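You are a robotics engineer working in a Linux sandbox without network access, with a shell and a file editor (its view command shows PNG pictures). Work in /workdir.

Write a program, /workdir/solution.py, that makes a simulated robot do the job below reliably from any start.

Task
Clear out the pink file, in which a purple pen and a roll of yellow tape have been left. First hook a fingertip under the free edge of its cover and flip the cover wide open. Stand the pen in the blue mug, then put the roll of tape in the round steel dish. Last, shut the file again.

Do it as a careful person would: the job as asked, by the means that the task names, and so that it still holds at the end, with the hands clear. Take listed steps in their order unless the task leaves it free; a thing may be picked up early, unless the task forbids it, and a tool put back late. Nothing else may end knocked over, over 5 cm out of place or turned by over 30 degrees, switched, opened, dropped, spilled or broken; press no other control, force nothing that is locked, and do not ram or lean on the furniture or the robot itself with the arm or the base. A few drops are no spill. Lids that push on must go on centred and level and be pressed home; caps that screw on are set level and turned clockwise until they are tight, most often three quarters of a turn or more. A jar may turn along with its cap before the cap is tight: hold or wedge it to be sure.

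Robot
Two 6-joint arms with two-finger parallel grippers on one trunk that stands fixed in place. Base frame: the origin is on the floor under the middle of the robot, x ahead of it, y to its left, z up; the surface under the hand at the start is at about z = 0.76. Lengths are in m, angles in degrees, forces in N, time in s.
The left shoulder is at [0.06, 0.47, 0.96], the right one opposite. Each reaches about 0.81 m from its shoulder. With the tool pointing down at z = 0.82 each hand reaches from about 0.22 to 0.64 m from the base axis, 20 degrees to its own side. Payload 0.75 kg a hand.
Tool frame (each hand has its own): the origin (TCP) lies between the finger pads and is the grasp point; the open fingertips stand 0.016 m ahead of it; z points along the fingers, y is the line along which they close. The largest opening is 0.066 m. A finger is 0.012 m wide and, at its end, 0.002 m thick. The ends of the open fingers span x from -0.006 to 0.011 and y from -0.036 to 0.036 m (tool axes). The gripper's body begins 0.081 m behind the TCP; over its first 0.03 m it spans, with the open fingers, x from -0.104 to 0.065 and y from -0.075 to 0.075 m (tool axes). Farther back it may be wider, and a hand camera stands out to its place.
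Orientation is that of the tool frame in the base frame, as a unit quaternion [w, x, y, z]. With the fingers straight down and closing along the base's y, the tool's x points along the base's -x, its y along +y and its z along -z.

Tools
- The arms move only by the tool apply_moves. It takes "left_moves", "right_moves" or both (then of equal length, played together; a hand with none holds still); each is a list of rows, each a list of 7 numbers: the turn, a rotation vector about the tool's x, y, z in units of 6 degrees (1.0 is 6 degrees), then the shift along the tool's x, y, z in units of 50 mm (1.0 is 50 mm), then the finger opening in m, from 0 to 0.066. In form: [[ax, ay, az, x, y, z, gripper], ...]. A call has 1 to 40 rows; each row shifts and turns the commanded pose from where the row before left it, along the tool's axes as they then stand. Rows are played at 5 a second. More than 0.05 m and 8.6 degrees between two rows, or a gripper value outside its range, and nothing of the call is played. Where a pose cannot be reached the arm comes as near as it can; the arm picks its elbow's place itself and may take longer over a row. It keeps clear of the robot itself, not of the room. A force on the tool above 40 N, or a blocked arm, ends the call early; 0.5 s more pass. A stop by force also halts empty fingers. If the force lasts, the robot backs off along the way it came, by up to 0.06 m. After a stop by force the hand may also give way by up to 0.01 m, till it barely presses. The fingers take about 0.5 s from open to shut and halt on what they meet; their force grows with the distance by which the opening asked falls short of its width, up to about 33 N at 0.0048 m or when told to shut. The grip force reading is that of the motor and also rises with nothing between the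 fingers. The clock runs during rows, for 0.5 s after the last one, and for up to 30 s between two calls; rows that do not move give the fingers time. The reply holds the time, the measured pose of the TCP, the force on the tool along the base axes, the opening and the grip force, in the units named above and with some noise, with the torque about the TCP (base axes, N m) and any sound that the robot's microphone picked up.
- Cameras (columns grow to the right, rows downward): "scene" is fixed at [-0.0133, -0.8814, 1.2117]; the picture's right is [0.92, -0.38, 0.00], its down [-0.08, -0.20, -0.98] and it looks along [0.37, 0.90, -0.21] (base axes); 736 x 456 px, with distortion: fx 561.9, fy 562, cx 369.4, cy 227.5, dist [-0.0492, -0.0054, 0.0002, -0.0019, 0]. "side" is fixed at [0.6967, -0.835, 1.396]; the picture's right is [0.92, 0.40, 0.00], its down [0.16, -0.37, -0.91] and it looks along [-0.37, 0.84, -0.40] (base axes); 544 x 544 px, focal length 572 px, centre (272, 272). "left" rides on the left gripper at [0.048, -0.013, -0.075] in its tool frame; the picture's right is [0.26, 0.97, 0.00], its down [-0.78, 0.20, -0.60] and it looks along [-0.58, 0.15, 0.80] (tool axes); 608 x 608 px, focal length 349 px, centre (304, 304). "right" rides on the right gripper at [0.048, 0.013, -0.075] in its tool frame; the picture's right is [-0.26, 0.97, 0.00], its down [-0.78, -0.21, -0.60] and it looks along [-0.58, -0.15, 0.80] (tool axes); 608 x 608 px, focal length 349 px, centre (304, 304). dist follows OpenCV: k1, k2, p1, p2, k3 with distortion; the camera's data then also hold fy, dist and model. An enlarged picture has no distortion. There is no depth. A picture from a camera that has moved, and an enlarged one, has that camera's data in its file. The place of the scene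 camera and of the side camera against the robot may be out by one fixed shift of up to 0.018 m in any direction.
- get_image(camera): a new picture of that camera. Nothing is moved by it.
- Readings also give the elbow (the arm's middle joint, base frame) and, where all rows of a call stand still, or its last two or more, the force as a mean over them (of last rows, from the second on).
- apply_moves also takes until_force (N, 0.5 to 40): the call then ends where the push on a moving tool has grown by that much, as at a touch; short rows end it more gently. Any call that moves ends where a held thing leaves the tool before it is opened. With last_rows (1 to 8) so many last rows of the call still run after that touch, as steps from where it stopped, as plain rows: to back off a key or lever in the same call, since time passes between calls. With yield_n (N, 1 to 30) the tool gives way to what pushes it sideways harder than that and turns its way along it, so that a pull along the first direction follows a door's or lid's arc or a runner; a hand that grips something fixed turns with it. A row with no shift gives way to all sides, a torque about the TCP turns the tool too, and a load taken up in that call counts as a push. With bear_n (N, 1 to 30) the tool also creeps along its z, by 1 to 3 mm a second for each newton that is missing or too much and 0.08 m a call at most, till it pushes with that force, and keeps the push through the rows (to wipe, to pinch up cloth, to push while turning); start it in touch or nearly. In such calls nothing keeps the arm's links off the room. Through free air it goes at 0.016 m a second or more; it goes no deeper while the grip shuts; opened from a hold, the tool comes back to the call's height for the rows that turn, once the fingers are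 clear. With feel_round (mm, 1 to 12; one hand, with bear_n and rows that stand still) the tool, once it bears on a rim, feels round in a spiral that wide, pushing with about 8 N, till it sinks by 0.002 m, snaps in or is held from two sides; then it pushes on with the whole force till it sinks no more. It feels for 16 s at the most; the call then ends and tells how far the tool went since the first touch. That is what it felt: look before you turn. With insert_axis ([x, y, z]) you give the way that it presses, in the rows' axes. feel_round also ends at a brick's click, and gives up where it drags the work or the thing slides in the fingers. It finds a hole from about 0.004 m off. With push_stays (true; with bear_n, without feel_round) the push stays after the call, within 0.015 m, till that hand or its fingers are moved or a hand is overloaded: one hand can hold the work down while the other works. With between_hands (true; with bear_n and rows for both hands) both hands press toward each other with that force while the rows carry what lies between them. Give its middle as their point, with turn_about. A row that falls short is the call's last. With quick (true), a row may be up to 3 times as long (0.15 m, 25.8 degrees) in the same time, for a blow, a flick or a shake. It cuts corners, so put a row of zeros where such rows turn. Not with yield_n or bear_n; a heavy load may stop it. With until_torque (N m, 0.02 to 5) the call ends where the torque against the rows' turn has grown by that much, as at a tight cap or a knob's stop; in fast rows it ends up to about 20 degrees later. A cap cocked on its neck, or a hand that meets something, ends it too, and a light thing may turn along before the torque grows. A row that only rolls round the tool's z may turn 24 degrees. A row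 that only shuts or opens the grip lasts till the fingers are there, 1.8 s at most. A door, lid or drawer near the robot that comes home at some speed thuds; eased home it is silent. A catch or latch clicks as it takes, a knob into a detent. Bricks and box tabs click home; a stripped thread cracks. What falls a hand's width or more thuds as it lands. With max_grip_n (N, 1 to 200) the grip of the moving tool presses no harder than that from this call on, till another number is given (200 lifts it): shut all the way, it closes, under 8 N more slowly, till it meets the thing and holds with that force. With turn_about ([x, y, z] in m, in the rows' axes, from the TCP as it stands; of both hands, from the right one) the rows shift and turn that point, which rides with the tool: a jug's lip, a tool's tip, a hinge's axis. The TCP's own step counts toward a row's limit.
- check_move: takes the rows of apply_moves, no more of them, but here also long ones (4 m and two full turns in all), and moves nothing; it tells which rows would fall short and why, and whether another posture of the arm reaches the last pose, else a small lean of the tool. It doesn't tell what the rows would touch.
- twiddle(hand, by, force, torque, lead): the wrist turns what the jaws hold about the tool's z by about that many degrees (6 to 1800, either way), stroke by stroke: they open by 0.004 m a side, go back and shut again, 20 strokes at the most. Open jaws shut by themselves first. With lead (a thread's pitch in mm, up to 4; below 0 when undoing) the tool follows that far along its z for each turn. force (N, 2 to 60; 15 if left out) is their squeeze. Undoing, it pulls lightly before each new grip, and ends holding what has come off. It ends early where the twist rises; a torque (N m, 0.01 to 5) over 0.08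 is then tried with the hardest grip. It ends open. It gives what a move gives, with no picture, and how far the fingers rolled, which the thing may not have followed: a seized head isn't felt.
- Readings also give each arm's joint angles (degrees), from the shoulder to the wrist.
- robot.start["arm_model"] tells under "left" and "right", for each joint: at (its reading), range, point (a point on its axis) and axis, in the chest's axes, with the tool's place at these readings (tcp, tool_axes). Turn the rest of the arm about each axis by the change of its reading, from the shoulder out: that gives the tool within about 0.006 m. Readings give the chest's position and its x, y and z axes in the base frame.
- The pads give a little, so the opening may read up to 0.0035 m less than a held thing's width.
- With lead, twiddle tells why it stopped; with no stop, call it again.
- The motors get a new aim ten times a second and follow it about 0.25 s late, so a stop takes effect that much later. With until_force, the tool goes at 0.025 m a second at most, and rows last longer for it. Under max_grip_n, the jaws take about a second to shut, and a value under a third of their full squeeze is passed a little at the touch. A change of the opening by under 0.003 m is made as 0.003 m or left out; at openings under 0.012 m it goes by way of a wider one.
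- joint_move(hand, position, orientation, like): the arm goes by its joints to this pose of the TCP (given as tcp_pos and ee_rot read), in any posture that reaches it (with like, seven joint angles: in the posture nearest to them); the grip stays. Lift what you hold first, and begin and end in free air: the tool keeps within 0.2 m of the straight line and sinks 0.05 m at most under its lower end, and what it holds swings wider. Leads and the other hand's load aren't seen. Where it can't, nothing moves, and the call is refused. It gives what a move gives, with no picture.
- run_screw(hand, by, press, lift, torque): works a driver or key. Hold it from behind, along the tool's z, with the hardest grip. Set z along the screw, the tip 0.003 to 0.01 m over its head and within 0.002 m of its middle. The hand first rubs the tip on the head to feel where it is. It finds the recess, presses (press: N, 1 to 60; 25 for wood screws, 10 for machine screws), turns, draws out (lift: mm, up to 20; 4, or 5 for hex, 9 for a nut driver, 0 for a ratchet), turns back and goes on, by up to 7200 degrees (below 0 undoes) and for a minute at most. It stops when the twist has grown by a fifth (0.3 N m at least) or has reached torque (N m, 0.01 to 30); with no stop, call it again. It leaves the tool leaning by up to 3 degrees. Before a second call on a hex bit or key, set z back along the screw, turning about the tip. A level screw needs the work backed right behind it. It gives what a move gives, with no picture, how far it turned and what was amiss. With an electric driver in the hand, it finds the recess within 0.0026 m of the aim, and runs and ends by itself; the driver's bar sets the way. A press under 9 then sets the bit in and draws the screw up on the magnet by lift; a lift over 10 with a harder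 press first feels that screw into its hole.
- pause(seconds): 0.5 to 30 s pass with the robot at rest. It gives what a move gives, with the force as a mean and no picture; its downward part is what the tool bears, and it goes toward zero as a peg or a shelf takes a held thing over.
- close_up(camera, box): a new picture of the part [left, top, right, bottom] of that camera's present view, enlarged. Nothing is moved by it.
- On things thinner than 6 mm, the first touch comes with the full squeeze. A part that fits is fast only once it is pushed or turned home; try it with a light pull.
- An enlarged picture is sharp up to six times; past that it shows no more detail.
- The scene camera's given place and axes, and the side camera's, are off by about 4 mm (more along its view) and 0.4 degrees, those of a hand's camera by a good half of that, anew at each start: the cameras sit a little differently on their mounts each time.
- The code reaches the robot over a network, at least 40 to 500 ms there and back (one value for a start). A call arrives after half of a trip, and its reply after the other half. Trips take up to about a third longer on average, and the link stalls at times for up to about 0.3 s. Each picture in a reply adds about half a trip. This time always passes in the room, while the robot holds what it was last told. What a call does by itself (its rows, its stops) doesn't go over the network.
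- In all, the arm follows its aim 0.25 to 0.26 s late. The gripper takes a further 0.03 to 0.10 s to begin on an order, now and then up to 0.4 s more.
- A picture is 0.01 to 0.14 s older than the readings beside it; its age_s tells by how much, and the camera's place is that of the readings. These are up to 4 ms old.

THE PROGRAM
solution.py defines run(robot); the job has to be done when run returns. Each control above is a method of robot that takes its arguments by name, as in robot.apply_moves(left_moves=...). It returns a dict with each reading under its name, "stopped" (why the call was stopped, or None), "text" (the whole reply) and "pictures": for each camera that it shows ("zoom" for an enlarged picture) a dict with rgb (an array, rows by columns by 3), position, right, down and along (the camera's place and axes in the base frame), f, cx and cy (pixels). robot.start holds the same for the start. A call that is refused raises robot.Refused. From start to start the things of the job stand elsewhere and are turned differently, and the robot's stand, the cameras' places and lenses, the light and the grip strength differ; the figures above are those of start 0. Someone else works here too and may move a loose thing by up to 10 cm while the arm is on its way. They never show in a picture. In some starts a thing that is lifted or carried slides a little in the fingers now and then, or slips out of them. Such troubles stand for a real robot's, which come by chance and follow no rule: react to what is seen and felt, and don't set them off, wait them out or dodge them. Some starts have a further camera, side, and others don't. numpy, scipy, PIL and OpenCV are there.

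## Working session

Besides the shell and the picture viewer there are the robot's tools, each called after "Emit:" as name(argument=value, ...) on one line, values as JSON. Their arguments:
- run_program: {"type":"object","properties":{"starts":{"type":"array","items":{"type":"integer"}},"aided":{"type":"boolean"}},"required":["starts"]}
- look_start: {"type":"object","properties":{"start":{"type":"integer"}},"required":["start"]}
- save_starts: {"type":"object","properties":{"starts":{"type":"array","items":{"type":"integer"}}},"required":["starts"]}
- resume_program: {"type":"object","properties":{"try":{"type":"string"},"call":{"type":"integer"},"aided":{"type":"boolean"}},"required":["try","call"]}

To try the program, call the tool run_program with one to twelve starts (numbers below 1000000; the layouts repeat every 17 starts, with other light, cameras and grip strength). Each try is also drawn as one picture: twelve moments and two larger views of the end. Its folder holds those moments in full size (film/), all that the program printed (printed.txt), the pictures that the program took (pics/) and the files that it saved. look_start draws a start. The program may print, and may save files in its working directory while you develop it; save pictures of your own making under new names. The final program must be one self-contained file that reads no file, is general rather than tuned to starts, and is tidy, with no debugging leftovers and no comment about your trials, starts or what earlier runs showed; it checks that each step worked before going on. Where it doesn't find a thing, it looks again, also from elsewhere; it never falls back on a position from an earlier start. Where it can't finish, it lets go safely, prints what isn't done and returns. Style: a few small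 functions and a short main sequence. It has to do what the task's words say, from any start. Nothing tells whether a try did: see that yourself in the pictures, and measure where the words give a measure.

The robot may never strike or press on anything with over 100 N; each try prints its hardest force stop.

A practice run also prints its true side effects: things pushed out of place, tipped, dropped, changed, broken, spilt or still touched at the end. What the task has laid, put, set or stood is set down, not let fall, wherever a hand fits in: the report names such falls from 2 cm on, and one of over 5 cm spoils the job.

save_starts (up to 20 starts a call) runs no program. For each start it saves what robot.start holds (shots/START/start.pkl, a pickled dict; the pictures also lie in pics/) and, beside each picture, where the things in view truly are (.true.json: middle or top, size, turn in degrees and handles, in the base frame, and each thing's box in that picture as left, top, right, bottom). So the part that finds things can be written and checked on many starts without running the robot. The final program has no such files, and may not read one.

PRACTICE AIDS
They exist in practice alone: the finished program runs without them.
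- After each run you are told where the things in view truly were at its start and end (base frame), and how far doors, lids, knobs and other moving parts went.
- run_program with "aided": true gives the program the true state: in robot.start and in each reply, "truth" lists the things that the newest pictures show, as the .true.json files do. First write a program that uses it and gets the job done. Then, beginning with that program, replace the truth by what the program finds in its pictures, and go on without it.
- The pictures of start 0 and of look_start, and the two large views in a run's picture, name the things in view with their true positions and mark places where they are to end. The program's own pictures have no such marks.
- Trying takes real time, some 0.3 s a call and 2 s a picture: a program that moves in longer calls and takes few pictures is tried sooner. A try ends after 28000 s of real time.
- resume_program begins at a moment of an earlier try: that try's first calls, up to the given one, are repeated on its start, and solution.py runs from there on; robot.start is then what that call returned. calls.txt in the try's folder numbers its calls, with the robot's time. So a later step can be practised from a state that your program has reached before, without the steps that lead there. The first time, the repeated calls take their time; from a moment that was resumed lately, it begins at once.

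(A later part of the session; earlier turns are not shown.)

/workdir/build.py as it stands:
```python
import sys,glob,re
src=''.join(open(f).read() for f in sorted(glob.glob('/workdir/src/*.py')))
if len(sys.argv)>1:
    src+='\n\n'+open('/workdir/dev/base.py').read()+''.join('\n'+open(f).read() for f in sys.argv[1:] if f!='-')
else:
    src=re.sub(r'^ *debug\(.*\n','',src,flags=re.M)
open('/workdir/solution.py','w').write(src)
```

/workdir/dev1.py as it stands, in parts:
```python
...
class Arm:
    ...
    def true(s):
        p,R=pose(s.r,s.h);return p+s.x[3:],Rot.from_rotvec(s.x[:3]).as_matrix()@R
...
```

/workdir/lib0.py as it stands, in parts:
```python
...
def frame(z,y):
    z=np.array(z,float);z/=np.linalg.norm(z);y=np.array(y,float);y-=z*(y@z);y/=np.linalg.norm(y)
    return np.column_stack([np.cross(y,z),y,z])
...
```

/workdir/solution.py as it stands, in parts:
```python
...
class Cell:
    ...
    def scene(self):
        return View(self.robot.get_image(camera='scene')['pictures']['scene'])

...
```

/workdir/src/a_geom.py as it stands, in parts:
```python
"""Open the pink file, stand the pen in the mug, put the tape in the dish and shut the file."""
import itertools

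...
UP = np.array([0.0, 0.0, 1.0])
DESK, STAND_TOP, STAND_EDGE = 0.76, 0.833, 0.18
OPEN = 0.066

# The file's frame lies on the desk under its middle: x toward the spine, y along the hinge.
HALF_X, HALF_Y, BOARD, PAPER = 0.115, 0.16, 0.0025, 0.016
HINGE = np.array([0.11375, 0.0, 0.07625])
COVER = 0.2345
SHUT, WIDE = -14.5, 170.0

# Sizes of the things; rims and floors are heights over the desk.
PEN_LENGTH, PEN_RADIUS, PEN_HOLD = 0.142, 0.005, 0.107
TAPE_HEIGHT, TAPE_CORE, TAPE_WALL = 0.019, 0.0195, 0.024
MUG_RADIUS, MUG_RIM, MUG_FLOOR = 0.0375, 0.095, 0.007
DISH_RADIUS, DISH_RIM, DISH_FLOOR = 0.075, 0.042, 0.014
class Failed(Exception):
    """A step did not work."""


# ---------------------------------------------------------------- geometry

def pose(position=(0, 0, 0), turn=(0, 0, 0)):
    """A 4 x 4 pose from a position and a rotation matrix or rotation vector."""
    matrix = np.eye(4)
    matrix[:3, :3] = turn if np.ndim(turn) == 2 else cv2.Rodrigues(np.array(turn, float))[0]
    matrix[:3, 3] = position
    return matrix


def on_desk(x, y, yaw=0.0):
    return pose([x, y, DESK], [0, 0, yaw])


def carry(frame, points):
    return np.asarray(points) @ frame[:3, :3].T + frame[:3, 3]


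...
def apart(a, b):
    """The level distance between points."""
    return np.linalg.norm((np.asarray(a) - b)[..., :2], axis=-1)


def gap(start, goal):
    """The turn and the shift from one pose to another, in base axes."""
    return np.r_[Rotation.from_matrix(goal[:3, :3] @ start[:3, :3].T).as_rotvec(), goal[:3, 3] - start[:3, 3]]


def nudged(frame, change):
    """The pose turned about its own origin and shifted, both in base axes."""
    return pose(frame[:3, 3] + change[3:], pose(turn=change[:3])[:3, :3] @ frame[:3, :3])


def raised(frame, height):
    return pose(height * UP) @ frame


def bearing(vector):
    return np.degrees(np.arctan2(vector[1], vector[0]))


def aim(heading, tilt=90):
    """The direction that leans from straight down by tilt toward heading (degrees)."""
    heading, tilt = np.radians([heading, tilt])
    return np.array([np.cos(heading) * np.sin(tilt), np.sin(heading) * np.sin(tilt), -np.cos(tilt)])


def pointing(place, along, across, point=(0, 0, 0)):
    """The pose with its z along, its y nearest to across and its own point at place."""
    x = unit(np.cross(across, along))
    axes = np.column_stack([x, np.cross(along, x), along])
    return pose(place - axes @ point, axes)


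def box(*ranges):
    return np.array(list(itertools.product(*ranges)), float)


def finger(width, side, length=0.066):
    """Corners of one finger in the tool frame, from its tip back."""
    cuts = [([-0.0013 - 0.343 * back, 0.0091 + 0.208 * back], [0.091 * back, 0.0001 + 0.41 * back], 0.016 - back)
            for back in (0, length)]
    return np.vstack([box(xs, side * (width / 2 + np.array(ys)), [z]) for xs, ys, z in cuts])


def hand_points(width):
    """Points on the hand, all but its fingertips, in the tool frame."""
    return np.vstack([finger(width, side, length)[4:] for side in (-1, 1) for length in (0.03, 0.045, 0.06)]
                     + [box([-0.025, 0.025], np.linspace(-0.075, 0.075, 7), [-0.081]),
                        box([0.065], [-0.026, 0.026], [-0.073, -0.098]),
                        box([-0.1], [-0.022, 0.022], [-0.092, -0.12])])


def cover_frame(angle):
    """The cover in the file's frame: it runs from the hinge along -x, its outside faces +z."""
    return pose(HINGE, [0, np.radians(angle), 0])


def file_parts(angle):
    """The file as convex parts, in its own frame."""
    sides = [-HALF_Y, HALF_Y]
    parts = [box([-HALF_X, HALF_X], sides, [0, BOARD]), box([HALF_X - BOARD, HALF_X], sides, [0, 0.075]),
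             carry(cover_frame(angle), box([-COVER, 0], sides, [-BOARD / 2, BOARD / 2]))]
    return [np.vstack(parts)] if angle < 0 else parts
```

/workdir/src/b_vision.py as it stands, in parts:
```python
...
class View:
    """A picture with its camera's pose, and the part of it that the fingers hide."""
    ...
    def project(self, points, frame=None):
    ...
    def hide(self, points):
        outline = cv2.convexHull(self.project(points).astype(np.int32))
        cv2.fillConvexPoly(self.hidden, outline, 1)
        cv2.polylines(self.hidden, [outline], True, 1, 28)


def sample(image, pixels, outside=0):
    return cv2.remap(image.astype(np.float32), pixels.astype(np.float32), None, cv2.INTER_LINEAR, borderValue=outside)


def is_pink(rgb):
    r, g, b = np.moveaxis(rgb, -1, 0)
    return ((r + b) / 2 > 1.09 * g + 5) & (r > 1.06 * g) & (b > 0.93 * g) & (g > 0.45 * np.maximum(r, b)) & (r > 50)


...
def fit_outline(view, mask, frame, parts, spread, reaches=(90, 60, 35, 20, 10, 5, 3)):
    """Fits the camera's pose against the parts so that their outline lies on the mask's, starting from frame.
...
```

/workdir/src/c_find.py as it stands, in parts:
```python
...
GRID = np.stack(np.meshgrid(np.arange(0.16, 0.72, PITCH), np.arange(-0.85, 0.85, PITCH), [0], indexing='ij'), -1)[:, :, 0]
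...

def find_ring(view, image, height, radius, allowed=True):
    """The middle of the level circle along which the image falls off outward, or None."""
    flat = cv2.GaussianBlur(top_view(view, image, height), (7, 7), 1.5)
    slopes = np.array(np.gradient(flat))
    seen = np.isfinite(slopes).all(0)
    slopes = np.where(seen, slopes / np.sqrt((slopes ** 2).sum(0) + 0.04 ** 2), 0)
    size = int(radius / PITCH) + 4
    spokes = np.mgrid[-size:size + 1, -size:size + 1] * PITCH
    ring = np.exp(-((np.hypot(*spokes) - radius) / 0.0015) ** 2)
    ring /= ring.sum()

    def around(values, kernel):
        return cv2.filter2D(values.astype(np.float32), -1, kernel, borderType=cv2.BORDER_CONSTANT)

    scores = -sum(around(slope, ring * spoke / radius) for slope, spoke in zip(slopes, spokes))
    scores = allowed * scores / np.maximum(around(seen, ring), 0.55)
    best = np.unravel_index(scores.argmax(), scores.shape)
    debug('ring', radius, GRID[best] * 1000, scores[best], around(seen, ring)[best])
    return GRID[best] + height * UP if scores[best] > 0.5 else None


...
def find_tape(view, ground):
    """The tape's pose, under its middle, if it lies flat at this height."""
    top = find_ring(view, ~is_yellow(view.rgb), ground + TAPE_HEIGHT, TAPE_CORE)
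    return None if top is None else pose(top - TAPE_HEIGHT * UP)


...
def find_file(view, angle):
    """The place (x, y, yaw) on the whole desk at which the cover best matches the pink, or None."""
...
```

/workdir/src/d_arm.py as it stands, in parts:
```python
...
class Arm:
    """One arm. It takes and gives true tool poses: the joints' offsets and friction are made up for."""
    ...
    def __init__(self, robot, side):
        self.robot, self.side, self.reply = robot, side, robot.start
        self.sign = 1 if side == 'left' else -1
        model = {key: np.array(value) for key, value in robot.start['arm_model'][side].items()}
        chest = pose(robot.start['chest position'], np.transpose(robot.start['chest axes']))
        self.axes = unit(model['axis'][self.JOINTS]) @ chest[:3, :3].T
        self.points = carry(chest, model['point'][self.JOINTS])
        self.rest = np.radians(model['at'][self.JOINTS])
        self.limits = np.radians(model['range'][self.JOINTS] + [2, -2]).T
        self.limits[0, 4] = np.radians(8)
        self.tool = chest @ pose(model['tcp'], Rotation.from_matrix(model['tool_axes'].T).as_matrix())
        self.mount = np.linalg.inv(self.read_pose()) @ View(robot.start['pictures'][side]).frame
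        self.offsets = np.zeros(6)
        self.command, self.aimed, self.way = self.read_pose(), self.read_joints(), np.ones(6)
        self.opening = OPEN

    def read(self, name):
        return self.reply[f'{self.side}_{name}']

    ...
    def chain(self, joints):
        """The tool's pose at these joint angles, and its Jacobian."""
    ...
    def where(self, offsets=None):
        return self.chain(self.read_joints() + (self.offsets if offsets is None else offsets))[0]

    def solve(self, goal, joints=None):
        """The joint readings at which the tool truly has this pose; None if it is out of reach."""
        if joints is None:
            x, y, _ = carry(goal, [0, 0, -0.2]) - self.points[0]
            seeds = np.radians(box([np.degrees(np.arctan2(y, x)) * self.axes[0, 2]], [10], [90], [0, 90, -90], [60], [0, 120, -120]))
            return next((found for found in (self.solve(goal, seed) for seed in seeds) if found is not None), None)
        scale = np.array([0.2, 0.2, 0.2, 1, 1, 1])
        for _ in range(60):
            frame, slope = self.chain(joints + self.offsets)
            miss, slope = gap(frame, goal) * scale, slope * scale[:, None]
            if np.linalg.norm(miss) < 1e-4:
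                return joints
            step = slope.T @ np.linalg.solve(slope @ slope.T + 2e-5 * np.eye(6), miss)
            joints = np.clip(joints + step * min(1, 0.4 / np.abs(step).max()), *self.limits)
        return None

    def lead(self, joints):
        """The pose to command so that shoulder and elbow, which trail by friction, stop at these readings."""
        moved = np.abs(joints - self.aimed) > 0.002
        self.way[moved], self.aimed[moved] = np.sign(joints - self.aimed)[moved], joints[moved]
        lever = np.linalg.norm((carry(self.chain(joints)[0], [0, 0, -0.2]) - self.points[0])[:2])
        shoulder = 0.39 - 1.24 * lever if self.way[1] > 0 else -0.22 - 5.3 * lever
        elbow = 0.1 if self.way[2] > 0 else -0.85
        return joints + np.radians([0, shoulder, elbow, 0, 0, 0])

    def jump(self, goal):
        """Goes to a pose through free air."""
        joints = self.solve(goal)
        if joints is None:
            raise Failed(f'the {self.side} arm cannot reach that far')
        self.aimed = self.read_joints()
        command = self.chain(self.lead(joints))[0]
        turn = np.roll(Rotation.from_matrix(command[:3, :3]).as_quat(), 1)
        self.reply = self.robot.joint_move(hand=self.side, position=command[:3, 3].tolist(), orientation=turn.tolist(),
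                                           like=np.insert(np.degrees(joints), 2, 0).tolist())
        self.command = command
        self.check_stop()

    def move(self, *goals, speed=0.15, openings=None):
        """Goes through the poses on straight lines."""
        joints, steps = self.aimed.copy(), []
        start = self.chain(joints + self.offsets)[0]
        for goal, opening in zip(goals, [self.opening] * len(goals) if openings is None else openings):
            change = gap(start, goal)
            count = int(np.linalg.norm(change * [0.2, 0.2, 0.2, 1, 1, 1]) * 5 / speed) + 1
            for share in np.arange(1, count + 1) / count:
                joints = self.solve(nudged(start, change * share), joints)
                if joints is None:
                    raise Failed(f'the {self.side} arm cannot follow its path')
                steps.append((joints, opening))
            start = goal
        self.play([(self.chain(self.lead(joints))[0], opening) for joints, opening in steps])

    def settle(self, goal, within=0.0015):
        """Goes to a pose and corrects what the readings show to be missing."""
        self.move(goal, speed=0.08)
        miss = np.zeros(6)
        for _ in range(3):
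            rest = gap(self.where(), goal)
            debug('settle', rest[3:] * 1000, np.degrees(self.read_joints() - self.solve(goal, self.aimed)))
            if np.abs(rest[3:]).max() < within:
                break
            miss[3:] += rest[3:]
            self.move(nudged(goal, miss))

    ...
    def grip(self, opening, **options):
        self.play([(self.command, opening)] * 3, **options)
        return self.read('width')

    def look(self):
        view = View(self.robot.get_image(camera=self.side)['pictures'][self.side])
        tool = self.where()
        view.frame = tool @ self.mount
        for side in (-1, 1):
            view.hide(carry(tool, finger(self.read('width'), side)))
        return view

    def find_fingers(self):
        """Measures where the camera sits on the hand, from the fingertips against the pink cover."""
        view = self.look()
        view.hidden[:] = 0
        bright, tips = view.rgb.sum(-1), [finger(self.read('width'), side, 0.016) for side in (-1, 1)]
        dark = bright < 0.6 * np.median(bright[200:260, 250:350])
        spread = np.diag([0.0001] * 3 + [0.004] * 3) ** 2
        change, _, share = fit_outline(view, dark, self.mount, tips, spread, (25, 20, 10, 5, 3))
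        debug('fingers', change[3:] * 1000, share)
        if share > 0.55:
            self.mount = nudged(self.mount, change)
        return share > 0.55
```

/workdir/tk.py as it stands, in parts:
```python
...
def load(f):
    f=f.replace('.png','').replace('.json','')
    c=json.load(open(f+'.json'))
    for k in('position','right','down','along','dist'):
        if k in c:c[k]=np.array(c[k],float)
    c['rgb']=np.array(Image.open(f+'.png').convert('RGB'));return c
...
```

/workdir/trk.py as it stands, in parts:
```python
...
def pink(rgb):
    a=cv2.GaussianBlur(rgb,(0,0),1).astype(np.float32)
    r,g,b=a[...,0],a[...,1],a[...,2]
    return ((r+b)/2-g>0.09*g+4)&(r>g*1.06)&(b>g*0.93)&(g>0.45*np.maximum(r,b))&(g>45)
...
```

```bash
cd /workdir; python3 - <<'E'
import re
p='src/a_geom.py';s=open(p).read()
s=s.replace('''    """A step did not work."""
''','''    """A step did not work."""


class OutOfReach(Failed):
    """A move was not begun, since the arm cannot make it."""
''')
s=s.replace('''    """Points on the hand, all but its fingertips, in the tool frame."""
    return np.vstack([finger(width, side, length)[4:] for side in (-1, 1) for length in (0.03, 0.045, 0.06)]''','''    """Points on the hand, all but the very ends of its fingers, in the tool frame."""
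    return np.vstack([finger(width, side, length)[4:] for side in (-1, 1) for length in (0.009, 0.03, 0.045, 0.06)]''')
s=s.replace('''OPEN = 0.066
''','''OPEN, TRAVEL = 0.066, 1.04
''')
s=s.replace('''SHUT, WIDE = -14.5, 170.0
''','''SHUT, WIDE = -14.5, 170.0
PINK = np.array([1.355, 1.0, 1.15])
''')
open(p,'w').write(s)

p='src/c_find.py';s=open(p).read()
s=s.replace("def find_ring(view, image, height, radius, allowed=True):","def find_ring(view, image, height, radius, allowed=True):")
s=s.replace("scores[best] > 0.5 else","scores[best] > 0.56 else")
open(p,'w').write(s)

p='src/d_arm.py';s=open(p).read()
s=s.replace('''        self.opening = OPEN

''','''        self.opening, self.gain = OPEN, np.ones(3)
        self.load, self.taken_at = None, None

''',1)
s=s.replace('''            x, y, _ = carry(goal, [0, 0, -0.2]) - self.points[0]
            seeds = np.radians(box([np.degrees(np.arctan2(y, x)) * self.axes[0, 2]], [10], [90], [0, 90, -90], [60], [0, 120, -120]))
''','''            waist = self.heading(carry(goal, [0, 0, -0.2])) * self.axes[0, 2]
            seeds = np.radians(box([waist], [10], [90], [0, 90, -90], [60], [0, 120, -120]))
''')
s=s.replace('''    def solve(self''','''    def heading(self, point):
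        return bearing(point - self.points[0])

    def solve(self''')
s=s.replace('''        lever = np.linalg.norm((carry(self.chain(joints)[0], [0, 0, -0.2]) - self.points[0])[:2])
''','''        lever = apart(carry(self.chain(joints)[0], [0, 0, -0.2]), self.points[0])
''')
s=s.replace("raise Failed(f'the {self.side} arm cannot reach that far')","raise OutOfReach(f'the {self.side} arm cannot reach that far')")
s=s.replace("raise Failed(f'the {self.side} arm cannot follow its path')","raise OutOfReach(f'the {self.side} arm cannot follow its path')")
s=s.replace('''    def settle(self''','''    def above(self, goal):
        """The pose raised to the height of travel, or as near to that as the arm gets."""
        poses = [raised(goal, max(TRAVEL - goal[2, 3], 0) * share) for share in (1, 0.75, 0.5, 0.25)]
        return next((high for high in poses if self.solve(high) is not None), goal)

    def go(self, goal):
        """Goes to a pose over the desk: straight where the joints allow that, else by a high swing."""
        try:
            self.move(goal, speed=0.2)
        except OutOfReach:
            self.move(self.above(self.where()))
            self.jump(self.above(goal))
            self.move(goal)

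    def settle(self''')
s=s.replace('''        view = View(self.robot.get_image(camera=self.side)['pictures'][self.side])
''','''        view = View(self.robot.get_image(camera=self.side)['pictures'][self.side], self.gain)
''')
s=s.replace('''            view.hide(carry(tool, finger(self.read('width'), side)))
''','''            view.hide(carry(tool, finger(self.read('width'), side)))
        if self.load is not None:
            view.hide(carry(tool, self.load))
        debug(keep(self, view))
''')
s=s.replace('''        """Measures where the camera sits on the hand, from the fingertips against the pink cover."""''','''        """Measures the camera's place on the hand and its colour cast, from the fingertips against the cover."""''')
s=s.replace('''        bright, tips = view.rgb.sum(-1), [finger(self.read('width'), side, 0.016) for side in (-1, 1)]
        dark = bright < 0.6 * np.median(bright[200:260, 250:350])
''','''        pink = np.median(view.rgb[200:260, 250:350], axis=(0, 1))
        dark = view.rgb.sum(-1) < 0.6 * pink.sum()
        tips = [finger(self.read('width'), side, 0.016) for side in (-1, 1)]
''')
s=s.replace('''        if share > 0.55:
            self.mount = nudged(self.mount, change)
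        return share > 0.55
''','''        if share < 0.55 or not is_pink(pink):
            raise Failed(f'the {self.side} camera does not make out its fingertips')
        self.mount, self.gain = nudged(self.mount, change), self.gain * PINK * pink[1] / pink
''')
open(p,'w').write(s)
E
cat > src/e_cell.py <<'E'


# ---------------------------------------------------------------- the desk

class Cell:
    """The robot and what it knows of the desk. Each look at the file also calibrates the arm that looks."""

    def __init__(self, robot):
        self.robot, self.right, self.left = robot, Arm(robot, 'right'), Arm(robot, 'left')
        self.place, self.angle = np.array([0.4, 0.0, 0.0]), SHUT
        self.spread = np.diag(np.r_[0, 0, 0, np.radians([2, 1, 1, 4, 2.5, 2] * 2)] ** 2)
        self.obstacles = {}

    @property
    def file(self):
        return on_desk(*self.place)

    def guess_file(self, view):
        """Forgets the file's place and takes it roughly from this view."""
        place = find_file(view, self.angle)
        if place is not None:
            self.place = place
            self.spread[:3], self.spread[:, :3] = 0, 0
            self.spread[:3, :3] = np.diag([0.02, 0.03, 0.1]) ** 2
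        return place is not None

    def fit_file(self, arm, view):
        """Corrects the file's place and the arm's joint offsets from the file's outline in a hand picture."""
        joints = slice(3, 9) if arm is self.right else slice(9, 15)
        state = np.r_[self.place, self.right.offsets, self.left.offsets]
        spread = self.spread + np.diag(np.r_[0.001, 0.001, 0.004, [0.002] * 12] ** 2)

        def camera(values):
            return np.linalg.inv(on_desk(*values[:3])) @ arm.where(values[joints]) @ arm.mount

        slope = np.array([gap(camera(state), camera(state + step)) for step in 1e-5 * np.eye(15)]).T / 1e-5
        doubt = slope @ spread @ slope.T + np.diag([0.001] * 3 + [0.0005] * 3) ** 2
        change, information, share = fit_outline(view, is_pink(view.rgb), camera(state), file_parts(self.angle), doubt)
        debug('fit', arm.side, np.degrees(change[:3]), change[3:] * 1000, share, change @ np.linalg.solve(doubt, change))
        if share < 0.6 or change @ np.linalg.solve(doubt, change) > 40:
            return False
        gain = spread @ slope.T
        state = state + gain @ np.linalg.solve(doubt, change)
        self.spread = spread - gain @ information @ np.linalg.solve(np.eye(6) + doubt @ information, gain.T)
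        self.place, self.right.offsets, self.left.offsets = np.split(state, [3, 9])
        view.frame = arm.where() @ arm.mount
        return True

    def look(self, arm):
        view = arm.look()
        self.fit_file(arm, view)
        return view

    def ground(self, points):
        """The height of the flat top under the points: the robot's stand, the paper or the desk."""
        x, y, _ = carry(np.linalg.inv(self.file), points).T
        on_paper = (abs(x) < HALF_X) & (abs(y) < HALF_Y)
        return np.select([points[..., 0] < STAND_EDGE, on_paper], [STAND_TOP, DESK + PAPER], DESK)

    def has_room(self, goal, opening):
        """Whether the hand in this pose is clear of the open file and of all that stands around."""
        points = carry(goal, hand_points(opening))
        x, y, _ = carry(np.linalg.inv(self.file), points).T
        cover = (x > HALF_X - 0.006) & (abs(y) < HALF_Y + 0.01)
        rings = (x > 0.06) & (abs(abs(y) - 0.04) < 0.012)
        tops = [self.ground(points), DESK + cover * (HINGE[2] + 0.18 * (x - HALF_X)), DESK + rings * 0.06]
        for centre, inner, outer in self.obstacles.values():
            tops.append(centre[2] * (inner <= apart(points, centre)) * (apart(points, centre) < outer))
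        return (points[:, 2] > np.max(tops, axis=0) + 0.003).all()

    def choose(self, arm, goals, opening):
        """The first of the poses that has room and that the arm can come down to."""
        for goal in goals:
            joints = arm.solve(goal) if self.has_room(goal, opening) else None
            if joints is not None and joints[2] > 0.5 and arm.solve(raised(goal, HOVER), joints) is not None:
                debug('choose', goal[:3, 3] * 1000, bearing(goal[:3, 2]), np.degrees(np.arccos(-goal[2, 2])), np.degrees(joints))
                return goal
        raise OutOfReach(f'the {arm.side} hand finds no way to get there')


def face(arm, target, distance):
    """Brings the hand's camera over a point, so that it shows between open fingers or ahead of shut ones."""
    ahead = distance * np.array([-0.45, 0, 0.9] if arm.load is None else [-0.05, 0, 1])
    for tilt, turn in box([5, 20, 35, 50], [0, 45, -45, 90, -90]):
        heading = arm.heading(target) + turn
        goal = pointing(target, aim(heading, tilt), aim(heading + 90), ahead)
        joints = arm.solve(goal)
        if joints is not None and joints[2] > 0.7 and goal[0, 3] > STAND_EDGE:
            arm.go(goal)
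            return True
    return False


def search(arm, find, guess, what):
    """Looks at the guessed point, and then ever farther around it, till find gives something."""
    spots = box([0.3, 0.46], np.arange(-0.6, 0.61, 0.15), [guess[2]])
    for spot in [guess] + sorted(spots, key=lambda spot: apart(spot, guess))[:9]:
        found = find() if face(arm, spot, 0.19) else None
        if found is not None:
            return found
    raise Failed(f'{what} is not to be seen')


def park(arm):
    goal = pointing([0.3, arm.sign * 0.5, 1.15], -UP, aim(90))
    if np.abs(gap(arm.where(), goal)[3:]).max() > 0.05:
        arm.go(goal)


def use(cell, arm):
    """Gets the other arm out of this arm's way."""
    park(cell.left if arm is cell.right else cell.right)
    return arm
E
cat > src/f_file.py <<'E'


# ---------------------------------------------------------------- the file

# The right hand's way along the cover's free edge. For each angle of the cover: how far from the hinge
# the hand is, its heading and tilt, which finger bears the cover and how far behind its tip, and the opening.
SWING = np.array([(SHUT, 0.226, 88, 34, -1, 0.015, OPEN),
                  (0, 0.224, 88, 60, -1, 0.016, OPEN),
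                  (20, 0.222, 88, 70, -1, 0.017, OPEN),
                  (60, 0.22, 86, 72, -1, 0.018, OPEN),
                  (75, 0.18, 82, 73, -1, 0.038, 0.05),
                  (95, 0.11, 76, 73, 0, 0.042, 0.036),
                  (115, 0.1, 72, 72, 1, 0.042, 0.036),
                  (WIDE, 0.07, 68, 75, 1, 0.036, 0.05),
                  (185, 0.07, 68, 75, 1, 0.036, OPEN)])
BEYOND = SWING[-1, 0]


def fork(cell, angle, shift=(0, 0, 0)):
    """The tool's pose for carrying the cover at this angle, shifted along the file's axes."""
    radius, heading, tilt, side, depth, opening = [np.interp(angle, SWING[:, 0], keys) for keys in SWING.T[1:]]
    edge = carry(cover_frame(angle), [-radius, -HALF_Y, 0]) + shift
    touch = [0.004, side * (opening / 2 + 0.091 * depth + 0.001), 0.016 - depth]
    return cell.file @ pointing(edge, aim(heading, tilt), cover_frame(np.clip(angle, 0, WIDE))[:3, 2], touch)


def swing(cell, start, end):
    angles = np.linspace(start, end, 81)[1:]
    cell.right.move(*[fork(cell, angle) for angle in angles], openings=np.interp(angles, SWING[:, 0], SWING[:, 6]))


def check_file(cell, arm):
    if not cell.fit_file(arm, arm.look()):
        raise Failed('the file is not where it was')


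def locate_file(cell, arm):
    """Finds the file anew and gives the angle of its cover."""
    def find():
        view = arm.look()
        middle = carry(cell.file, box(np.linspace(-0.05, 0.04, 7), np.linspace(-0.1, 0.1, 7), [0.03]))
        cell.angle = SHUT if view.share(is_pink, middle) > 0.5 else WIDE
        return cell.angle if cell.guess_file(view) and cell.fit_file(arm, view) else None

    return search(arm, find, carry(cell.file, [0.03, 0, 0.03]), 'the file')


def calibrate(cell):
    """Finds the shut file and calibrates both hands on it."""
    cell.guess_file(View(cell.robot.get_image(camera='scene')['pictures']['scene']))
    for arm in (cell.left, cell.right):
        search(use(cell, arm), lambda: cell.guess_file(arm.look()) or None, carry(cell.file, 0.05 * UP), 'the file')
        face(arm, carry(cell.file, [0.01, 0.02 * arm.sign, 0.05]), 0.145)
        arm.find_fingers()
        check_file(cell, arm)


def open_file(cell):
    arm = use(cell, cell.right)
    if locate_file(cell, arm) == SHUT:
        arm.go(fork(cell, SHUT, [0, -0.04, 0.08]))
        check_file(cell, arm)
        arm.settle(fork(cell, SHUT, [0, -0.022, 0.02]))
        check_file(cell, arm)
        arm.settle(fork(cell, SHUT, [0, -0.012, 0.003]))
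        arm.move(fork(cell, SHUT, [0, 0, 0.001]), speed=0.03)
        swing(cell, SHUT, BEYOND)
        arm.move(fork(cell, BEYOND, [-0.02, -0.055, 0.01]), speed=0.08)
        arm.move(fork(cell, BEYOND, [-0.08, -0.08, 0.12]))
        if locate_file(cell, arm) == SHUT:
            raise Failed('the cover did not open')


def shut_file(cell):
    arm = use(cell, cell.right)
    if locate_file(cell, arm) == WIDE:
        arm.go(fork(cell, BEYOND, [-0.08, -0.08, 0.12]))
        check_file(cell, arm)
        arm.move(fork(cell, BEYOND, [-0.02, -0.055, 0.01]))
        check_file(cell, arm)
        arm.move(fork(cell, BEYOND), speed=0.06)
        swing(cell, BEYOND, SHUT)
        arm.move(fork(cell, SHUT, [0, -0.012, 0.003]), speed=0.03)
        arm.move(fork(cell, SHUT, [0, -0.04, 0.08]))
        if locate_file(cell, arm) == WIDE:
            raise Failed('the cover did not shut')
E
cat > src/g_things.py <<'E'


# ---------------------------------------------------------------- pen and tape

class Pen:
    """Held near one end by a hand that leans toward the other end, and stood upright in the mug."""

    name, vessel, side, opening, widths = 'pen', 'mug', 'left', 0.03, (0.005, 0.015)
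    body = box([-PEN_LENGTH / 2, PEN_LENGTH / 2], [-PEN_RADIUS, PEN_RADIUS], [0, 2 * PEN_RADIUS])
    wall = (0, MUG_RADIUS + 0.04)
    find, find_vessel = staticmethod(find_pen), staticmethod(find_mug)

    def grips(self, arm, pen):
        for tilt, end in box([30, 20, 10], [0, 180]):
            place = (PEN_LENGTH / 2 - PEN_HOLD) * aim(end) - 0.001 * UP
            yield pen @ pointing(place, aim(end, tilt), aim(end + 90), [0.0091, 0, 0.016])

    def stances(self, arm, rim):
        floor = rim - (MUG_RIM - MUG_FLOOR - 0.003) * UP
        for lean, turn, end in box([0, 15], [80, 60, 100, 40, 120, 20, -60, -90], [0, np.pi]):
            heading = arm.heading(rim) + turn * arm.sign
            yield pointing(floor, aim(heading + 180, 90 - lean), aim(heading - 90),
                           [PEN_LENGTH / 2, 0, PEN_RADIUS]) @ pose(turn=end * UP)

    def is_in(self, view, rim):
        debug('purple', view.share(is_purple, GRID[apart(GRID, rim) < MUG_RADIUS - 0.003] + rim[2] * UP))
        return view.share(is_purple, GRID[apart(GRID, rim) < MUG_RADIUS - 0.003] + rim[2] * UP) > 0.01


class Tape:
    """Pinched by its wall and laid flat in the dish."""

    name, vessel, side, opening, widths = 'tape', 'dish', 'right', 0.04, (0.009, 0.022)
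    body = np.array([0.031 * aim(heading) + z * UP for heading in range(0, 360, 30) for z in (0, TAPE_HEIGHT)])
    wall = (DISH_RADIUS - 0.012, DISH_RADIUS + 0.006)
    find, find_vessel = staticmethod(find_tape), staticmethod(find_dish)

    def grips(self, arm, tape):
        for tilt, turn, side in box([5, 15, 25, 35, 45], [0, 20, -20, 40, -40], [arm.sign * -1, arm.sign]):
            heading = arm.heading(tape[:3, 3]) + turn
            place = carry(tape, side * TAPE_WALL * aim(heading + 90) + 0.003 * UP)
            yield pointing(place, aim(heading, tilt), aim(heading + 90), [0.0091, 0, 0.016])

    def stances(self, arm, rim):
        turn = arm.heading(rim) - arm.heading(arm.taken_at[:3, 3])
        for extra in (0, 30, -30, 60, -60, 90, -90, 120, -120, 150, -150, 180):
            yield pose(rim - (DISH_RIM - DISH_FLOOR + 0.001) * UP, np.radians(turn + extra) * UP)

    def is_in(self, view, rim):
        tape = find_tape(view, DESK + DISH_FLOOR)
        return tape is not None and apart(tape[:3, 3], rim) < 0.035


def see(cell, view, item):
    """The item's pose on the paper or on the desk, or None."""
    for ground in (DESK + PAPER, DESK):
        found = item.find(view, ground)
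        if found is not None and cell.ground(found[:3, 3]) == ground:
            debug('see', item.name, found[:3, 3] * 1000, bearing(found[:3, 0]))
            return found
    return None


def locate_vessel(cell, arm, item):
    """Gives the middle of the rim, as seen from right over it, and whether the item is in the vessel."""
    def find():
        view = cell.look(arm)
        rim = item.find_vessel(view)
        return None if rim is None else (rim, item.is_in(view, rim))

    beside = carry(cell.file, [0, 0.3 * arm.sign, 0.06])
    guess = cell.obstacles[item.vessel][0] if item.vessel in cell.obstacles else beside
    for _ in range(4):
        rim, filled = search(arm, find, guess, f'the {item.vessel}')
        debug('vessel', rim * 1000, filled)
        cell.obstacles[item.vessel] = (rim, *item.wall)
        if apart(rim, guess) < 0.02:
            return rim, filled
        guess = rim
    raise Failed(f'the {item.vessel} is not seen twice in one place')


def check_held(arm, item):
    debug('held', arm.read('width') * 1000, arm.read('finger_force'))
    if not item.widths[0] < arm.read('width') < item.widths[1]:
        raise Failed(f'the {item.name} is not in the hand')


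def pick(cell, arm, item):
    """Takes the item, looking again on the way down, and gives the tool's pose in the item's frame."""
    found = search(arm, lambda: see(cell, cell.look(arm), item), carry(cell.file, [0.03, 0, PAPER]), f'the {item.name}')
    for height in (HOVER, 0.055):
        arm.go(raised(cell.choose(arm, item.grips(arm, found), item.opening), height))
        before, found = found, see(cell, cell.look(arm), item)
        if found is None or apart(found[:3, 3], before[:3, 3]) > 0.015:
            raise Failed(f'the {item.name} is not where it was')
    goal = cell.choose(arm, item.grips(arm, found), item.opening)
    arm.move(raised(goal, 0.055), openings=[item.opening])
    arm.settle(raised(goal, 0.025))
    arm.settle(goal)
    arm.grip(0, max_grip_n=20)
    check_held(arm, item)
    hold = np.linalg.inv(found) @ arm.where()
    arm.load, arm.taken_at = carry(np.linalg.inv(hold), item.body), goal
    arm.move(raised(goal, HOVER), speed=0.1)
    check_held(arm, item)
    return hold


def set_down(arm, goal, opening):
    """Comes down to the pose from over it, lets go and rises again."""
    arm.move(raised(goal, 0.015), speed=0.1)
    arm.settle(goal)
    arm.grip(opening)
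    arm.load = None
    arm.move(raised(goal, HOVER), speed=0.1)
    arm.grip(OPEN)


def put_away(cell, item):
    arm = use(cell, getattr(cell, item.side))
    locate_file(cell, arm)
    if not locate_vessel(cell, arm, item)[1]:
        hold = pick(cell, arm, item)
        rim, _ = locate_vessel(cell, arm, item)
        check_held(arm, item)
        goal = cell.choose(arm, (stance @ hold for stance in item.stances(arm, rim)), item.opening)
        arm.go(raised(goal, HOVER))
        check_held(arm, item)
        set_down(arm, goal, item.opening)
        if not locate_vessel(cell, arm, item)[1]:
            raise Failed(f'the {item.name} is not in the {item.vessel}')
E
cat > src/h_main.py <<'E'


# ---------------------------------------------------------------- the job

def let_go(arm):
    """Lays back what the hand still holds, or draws the empty hand out of where it is."""
    tool = arm.where()
    if arm.load is not None and arm.read('width') > 0.004:
        arm.move(arm.above(tool))
        arm.go(raised(arm.taken_at, HOVER))
        set_down(arm, arm.taken_at, arm.read('width') + 0.02)
    elif tool[2, 3] < TRAVEL:
        arm.grip(max(arm.opening, 0.03))
        arm.move(tool @ pose([0, 0, -0.06]), speed=0.08)
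        arm.move(arm.above(arm.where()))
    arm.load = None
    arm.grip(OPEN)


def attempt(cell, step, *arguments):
    """Tries a step several times, from a safe state each time, and tells whether it worked."""
    for _ in range(5):
        try:
            step(cell, *arguments)
            return True
        except (Failed, cell.robot.Refused) as trouble:
            print(f'Trouble: {trouble}.')
            debug('TROUBLE', trouble)
        for arm in (cell.left, cell.right):
            with contextlib.suppress(Failed, cell.robot.Refused):
                let_go(arm)
    return False


def run(robot):
    cell = Cell(robot)
    steps = [('find the file', calibrate), ('open the file', open_file),
             ('stand the pen in the mug', put_away, Pen()), ('put the tape in the dish', put_away, Tape()),
             ('shut the file', shut_file)]
    while steps and attempt(cell, *steps[0][1:]):
        debug('DONE', steps[0][0], cell.place * 1000)
        steps.pop(0)
    for arm in (cell.left, cell.right):
        with contextlib.suppress(Failed, robot.Refused):
            park(arm)
    print('Not done: ' + ', '.join(step[0] for step in steps) + '.' if steps else 'All done.')
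E
python3 - <<'E'
p='/workdir/src/a_geom.py';s=open(p).read()
s=s.replace("import itertools","import contextlib\nimport itertools").replace("OPEN, TRAVEL = 0.066, 1.04","OPEN, HOVER, TRAVEL = 0.066, 0.12, 1.04")
open(p,'w').write(s)
p='/workdir/src/b_vision.py';s=open(p).read()
s=s.replace('''        cv2.polylines(self.hidden, [outline], True, 1, 28)
''','''        cv2.polylines(self.hidden, [outline], True, 1, 28)

    def share(self, colour, points):
        """Of those points that are in view, the share that has this colour."""
        pixels = self.project(points)[None]
        seen = sample(self.hidden, pixels, 1) == 0
        return (colour(sample(self.rgb, pixels)) & seen).sum() / max(seen.sum(), 1)
''')
open(p,'w').write(s)
E
cat > dev/base.py <<'E'
np.set_printoptions(precision=1,suppress=True,linewidth=170)
import sys,pickle
LOG=open("log.txt","w",buffering=1)
def debug(*a):print(file=LOG,*[round(float(x),2) if isinstance(x,(float,np.floating)) else x for x in a])
def truth(arm,*names):
    return [(t['name'],t.get('now',t.get('centre',t.get('top')))) for t in arm.reply.get('truth',[]) if any(n in t['name'] for n in names)]
NV=[0]
def keep(arm,v):
    NV[0]+=1
    pickle.dump((v.frame,arm.where(),v.rgb.clip(0,255).astype(np.uint8),v.hidden.astype(np.uint8),arm.reply.get('truth')),open(f'v{NV[0]:02d}.pkl','wb'))
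    return f"look {NV[0]} {arm.side} t={arm.reply.get('clock')} at {arm.where()[:3,3]*1000}"
LAST={}
_cs=Arm.check_stop
def _check(self):
    for t in self.reply.get('truth',[]) or []:
        if t['name'] in('pen','insulating tape','mug blue','parts dish','lever arch file','mug'):
            p=np.array(t.get('centre',t.get('top')))*1000
            if np.abs(p-LAST.get(t['name'],0)).max()>2.5:
                debug('   truth',t['name'],p,t.get('turn',t.get('turn_deg')),'tcp',self.side,self.where()[:3,3]*1000,'t',self.reply.get('clock'));LAST[t['name']]=p
    if self.reply.get('sound'):debug('   sound',self.reply['sound'])
    _cs(self)
Arm.check_stop=_check
E
python3 -c "
import json,glob
print(json.dumps(json.load(open(glob.glob('shots/1/pics/*scene.true.json')[0])))[:1500])"
python3 build.py - ; python3 -m pyflakes solution.py 2>&1 | head; rm -f log.txt
```

```text
{"time_s": 0.0, "things": [{"name": "file cover", "centre": [0.371, 0.15, 0.807], "handles": [[0.257, 0.15, 0.778]], "moves": "turns", "axis": [0.0, 1.0, 0.0], "pivot": [0.484, 0.15, 0.836], "now": -14.5, "shut_open": [-15.0, 170.0], "box": [336, 257, 475, 348]}, {"name": "mug blue", "top": [0.313, 0.448, 0.767], "size": [0.051, 0.051], "yaw": 101.0}, {"name": "insulating tape", "centre": [0.435, 0.055, 0.785], "size": [0.062, 0.062, 0.019], "yaw": -90.0, "tilt": 0, "foot_top_z": [0.776, 0.795], "box": [423, 316, 454, 333]}, {"name": "parts dish", "top": [0.263, -0.145, 0.774], "size": [0.094, 0.094], "yaw": 22.0}, {"name": "mug", "centre": [0.31, 0.466, 0.807], "size": [0.116, 0.078, 0.095], "yaw": 101.0, "tilt": 0, "foot_top_z": [0.76, 0.855], "handles": [[0.3, 0.518, 0.815]], "box": [335, 234, 365, 276]}, {"name": "spiral notebook", "centre": [0.31, -0.41, 0.765], "size": [0.16, 0.215, 0.011], "yaw": 6.0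, "tilt": 0, "foot_top_z": [0.76, 0.771], "box": [365, 437, 494, 464]}, {"name": "lever arch file", "centre": [0.37, 0.15, 0.797], "size": [0.23, 0.32, 0.075], "yaw": -180.0, "tilt": 0, "foot_top_z": [0.76, 0.835], "box": [335, 291, 475, 352]}]}
python3.13: No module named pyflakes
```

```bash
cd /workdir; sed -i "s/t.get('turn',t.get('turn_deg'))/t.get('yaw'),t.get('tilt')/; s/('pen','insulating tape','mug blue','parts dish','lever arch file','mug')/('pen','insulating tape','mug blue','parts dish','lever arch file')/" dev/base.py
cat > dry.py <<'E'
from dbg import *
import dbg
G=vars(dbg);np.set_printoptions(precision=0)
st=pickle.load(open('shots/0/start.pkl','rb'))
LOGS=[]
G['debug']=lambda *a:LOGS.append(a) if a and a[0] in('choose','TROUBLE') else None
class Rb:
    class Refused(Exception):pass
    start=st
    def get_image(s,camera):return st
def setj(a,j):
    a.reply=dict(a.reply);a.reply[a.side+'_joint angles']=np.insert(np.degrees(j),2,0);a.aimed=j.copy()
Arm.lead=lambda a,j:(setj(a,j),ROWS.append(a.where()),j)[2]
ROWS=[]
Arm.play=lambda a,steps,**k:setattr(a,'opening',steps[-1][1])
def jump(a,g):
    j=a.solve(g)
    if j is None:raise OutOfReach('jump')
    LOGS.append(('jump',a.side,round(a.where()[2,3],2),round(g[2,3],2)));setj(a,j)
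Arm.jump=jump
Arm.look=lambda a:type('V',(),dict(share=lambda s,c,p:W['shut']))()
Arm.find_fingers=lambda a:None
Cell.fit_file=lambda c,a,v:True
def gf(c,v):c.place=np.array(W['file']);return True
Cell.guess_file=gf
G['check_held']=lambda a,i:None
sw=swing
def swing2(c,a,b):sw(c,a,b);W['shut']=float(b<0)
G['swing']=swing2
G['see']=lambda c,v,i:c.file@W[i.name]
Pen.find_vessel=staticmethod(lambda v:W['mug']);Tape.find_vessel=staticmethod(lambda v:W['dish'])
Pen.is_in=lambda s,v,r:W['n']>0;Tape.is_in=lambda s,v,r:W['n']>1
sd=set_down
def sd2(*a):sd(*a);W['n']+=1
G['set_down']=sd2
def trial(y0,mug,dish,pen=(0.02,0.02,-90),tape=(0.065,-0.095),x0=0.37,yaw=0,show=True):
    global W
    W=dict(file=(x0,y0,np.radians(yaw)),shut=1.,n=0,mug=np.array([*mug,.855]),dish=np.array([*dish,.802]),pen=pose([*pen[:2],PAPER],np.radians(pen[2])*UP),tape=pose([*tape,PAPER]))
    LOGS.clear();out=[];G['print']=lambda s:out.append(s)
    run(Rb())
    ch=[l for l in LOGS if l[0]=='choose']
    if show or len(out)>1:
        print(y0,np.round(mug,2).tolist(),np.round(dish,2).tolist(),sorted(set(out)),[l[1:] for l in LOGS if l[0]=='jump'])
        if len(ch)>=8:
            for k in(2,3,6,7):print('     ',ch[k][1],round(ch[k][2]),round(ch[k][3]),ch[k][4])
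    return out
if __name__=='__main__':
    for y0 in(-0.25,-0.15,0.1,0.15,0.2):
        for mx,my,dx,dy in((0.31,0.247,0.26,-0.267),(0.46,0.345,0.43,-0.333)):
            trial(y0,(mx,y0+my),(dx,y0+dy))
E
time python3 dry.py
```

```text
-0.25 [0.31, -0.0] [0.26, -0.52] ['Not done: stand the pen in the mug, put the tape in the dish, shut the file.', 'Trouble: the left hand finds no way to get there.'] [('right', np.float64(1.04), np.float64(1.04))]
-0.25 [0.46, 0.09] [0.43, -0.58] ['Not done: stand the pen in the mug, put the tape in the dish, shut the file.', 'Trouble: the left hand finds no way to get there.'] [('right', np.float64(1.04), np.float64(1.04))]
-0.15 [0.31, 0.1] [0.26, -0.42] ['All done.'] [('right', np.float64(1.04), np.float64(1.04)), ('right', np.float64(1.04), np.float64(1.04))]
      [390. -94. 793.] -90 30 [ 55.  58.  51.  23.  48. -48.]
      [299.  92. 877.] 24 60 [ 80.  36.  94. -59.  81. -49.]
      [ 429. -220.  796.] 31 5 [ 34.  30. 101.  -0.  44.   3.]
      [ 263. -392.  793.] 12 5 [ 22.   1. 152.  -2.  22.  12.]
-0.15 [0.46, 0.19] [0.43, -0.48] ['All done.'] [('right', np.float64(1.04), np.float64(1.04)), ('right', np.float64(1.04), np.float64(1.04))]
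      [390. -94. 793.] -90 30 [ 55.  58.  51.  23.  48. -48.]
      [451. 186. 877.] 45 60 [ 56.  41.  84. -59.  82. -54.]
      [ 429. -220.  796.] 31 5 [ 34.  30. 101.  -0.  44.   3.]
      [ 440. -460.  793.] -5 5 [  2.  21. 117.  -1.  36.   8.]
0.1 [0.31, 0.35] [0.26, -0.17] ['All done.'] [('right', np.float64(1.04), np.float64(1.02)), ('right', np.float64(1.02), np.float64(1.04))]
      [390. 156. 793.] -90 30 [ 33.  29. 110.  49.  34. -97.]
      [303. 337. 877.] 54 60 [ 63.  17. 130. -52.  78. -30.]
      [411.  12. 796.] 92 5 [ 53.  60.  42.   3.  74. -40.]
      [ 235. -161.  793.] 94 5 [ 59.  19. 122.   5.  35. -40.]
0.1 [0.46, 0.44] [0.43, -0.23] ['All done.'] [('right', np.float64(1.04), np.float64(1.02)), ('right', np.float64(1.02), np.float64(1.04))]
      [390. 156. 793.] -90 30 [ 33.  29. 110.  49.  34. -97.]
      [457. 433. 877.] 76 60 [ 30.  30. 106. -58.  79. -43.]
      [411.  12. 796.] 92 5 [ 53.  60.  42.   3.  74. -40.]
      [ 410. -218.  793.] 70 5 [ 34.  29. 104.   4.  44. -39.]
0.15 [0.31, 0.4] [0.26, -0.12] ['All done.'] [('right', np.float64(1.04), np.float64(1.04)), ('right', np.float64(1.04), np.float64(1.04))]
      [390. 206. 793.] -90 30 [  26.   26.  116.   52.   35. -106.]
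      [305. 386. 877.] 64 60 [ 55.  15. 133. -51.  78. -28.]
      [416.  70. 797.] 54 25 [57. 55. 55. -1. 45.  3.]
      [ 236. -115.  794.] 88 25 [ 57.  19. 127.  46.  17. -74.]
0.15 [0.46, 0.5] [0.43, -0.18] ['All done.'] [('right', np.float64(1.04), np.float64(1.04)), ('right', np.float64(1.04), np.float64(1.04))]
      [390. 206. 793.] -90 30 [  26.   26.  116.   52.   35. -106.]
      [459. 483. 877.] 84 60 [ 23.  30. 106. -58.  79. -43.]
      [416.  70. 797.] 54 25 [57. 55. 55. -1. 45.  3.]
      [ 417. -163.  794.] 36 25 [ 42.  27. 112.  -9.  17.  14.]
0.2 [0.31, 0.45] [0.26, -0.07] ['All done.'] [('right', np.float64(1.04), np.float64(1.01)), ('right', np.float64(1.01), np.float64(1.04))]
      [390. 256. 793.] -90 30 [  19.   24.  121.   52.   37. -114.]
      [307. 435. 877.] 75 60 [ 45.  14. 135. -50.  78. -27.]
      [414. 117. 797.] 57 35 [59. 59. 50. -2. 35.  4.]
      [236. -69. 794.] 92 35 [  58.   24.  123.   82.   19. -111.]
0.2 [0.46, 0.54] [0.43, -0.13] ['All done.'] [('right', np.float64(1.04), np.float64(1.01)), ('right', np.float64(1.01), np.float64(1.04))]
      [390. 256. 793.] -90 30 [  19.   24.  121.   52.   37. -114.]
      [460. 533. 877.] 91 60 [ 15.  31. 104. -58.  80. -44.]
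      [414. 117. 797.] 57 35 [59. 59. 50. -2. 35.  4.]
      [ 407. -127.  794.] 70 35 [ 37.  30. 112.  66.  20. -92.]
real	1m19.742s
user	1m19.694s
sys	0m0.120s
```

```bash
cd /workdir; python3 - <<'E'
p='src/e_cell.py';s=open(p).read()
s=s.replace('''            if joints is not None and joints[2] > 0.5 and arm.solve(raised(goal, HOVER), joints) is not None:
''','''            joints = None if joints is None else arm.solve(raised(goal, HOVER), joints)
            if joints is not None and joints[2] > 0.6:
''')
open(p,'w').write(s)
E
python3 build.py -
```

```text
(no output)
```

Emit:
run_program(starts=[1,7], aided=true)

```text
start 1: the program ran to its end; ended at 156 s after 110 calls; force stops 0; side effects: none; picture: runs/012_start1/film.png
truly, at the start (base frame, m): file cover middle [0.371, 0.15, 0.807], turned to -14.5 degrees (shut -15.0, open 170.0); mug blue top [0.313, 0.448, 0.767], turned 101.0 degrees; insulating tape middle [0.435, 0.055, 0.785], turned -90.0 degrees; parts dish top [0.263, -0.145, 0.774], turned 22.0 degrees; mug middle [0.31, 0.466, 0.807], turned 101.0 degrees; spiral notebook middle [0.31, -0.41, 0.765], turned 6.0 degrees; lever arch file middle [0.37, 0.15, 0.797], turned -180.0 degrees
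truly, at the end (base frame, m): file cover middle [0.598, 0.15, 0.856], turned to 170.0 degrees (shut -15.0, open 170.0); pen middle [0.39, 0.173, 0.781], turned -91.0 degrees; mug blue top [0.313, 0.448, 0.767], turned 101.0 degrees; insulating tape middle [0.433, 0.057, 0.785], turned -91.0 degrees; parts dish top [0.263, -0.145, 0.774], turned 22.0 degrees; mug middle [0.31, 0.466, 0.807], turned 101.0 degrees; spiral notebook middle [0.31, -0.41, 0.765], turned 6.0 degrees
truly, parts that move: file cover turns from -15 (shut) to 170 (open) degrees: -14.5 at the start, -14.5 to 170 on the way, 170 at the end; left monitor power button slides from 0 (shut) to 2 (open) mm: -0 at the start, -0 to -0 on the way, -0 at the end
Trouble: the pen is not where it was.
Trouble: the left hand finds no way to get there.
Trouble: the pen is not where it was.
Trouble: the left hand finds no way to get there.
Trouble: the left hand finds no way to get there.
Not done: stand the pen in the mug, put the tape in the dish, shut the file.

start 7: the program ran to its end; ended at 153 s after 115 calls; force stops 0; side effects: none; picture: runs/012_start7/film.png
truly, at the start (base frame, m): file cover middle [0.371, 0.2, 0.807], turned to -14.5 degrees (shut -15.0, open 170.0); mug blue top [0.345, 0.544, 0.767], turned -159.0 degrees; insulating tape middle [0.435, 0.105, 0.785], turned -90.0 degrees; parts dish top [0.355, -0.119, 0.774], turned -1.0 degrees; spiral notebook middle [0.31, -0.36, 0.765], turned 6.0 degrees; lever arch file middle [0.37, 0.2, 0.797], turned -180.0 degrees; mug middle [0.328, 0.538, 0.807], turned -159.0 degrees
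truly, at the end (base frame, m): file cover middle [0.598, 0.2, 0.856], turned to 170.0 degrees (shut -15.0, open 170.0); pen middle [0.39, 0.222, 0.781], turned -91.0 degrees; mug blue top [0.345, 0.544, 0.767], turned -159.0 degrees; insulating tape middle [0.433, 0.107, 0.785], turned -91.0 degrees; parts dish top [0.355, -0.119, 0.774], turned -1.0 degrees; mug middle [0.328, 0.538, 0.807], turned -159.0 degrees; spiral notebook middle [0.31, -0.36, 0.765], turned 6.0 degrees
truly, parts that move: file cover turns from -15 (shut) to 170 (open) degrees: -14.5 at the start, -14.5 to 170 on the way, 170 at the end; left monitor power button slides from 0 (shut) to 2 (open) mm: -0 at the start, -0 to -0 on the way, -0 at the end
Trouble: the pen is not where it was.
Trouble: the left hand finds no way to get there.
Trouble: the left hand finds no way to get there.
Trouble: the left hand finds no way to get there.
Trouble: the pen is not where it was.
Not done: stand the pen in the mug, put the tape in the dish, shut the file.
```

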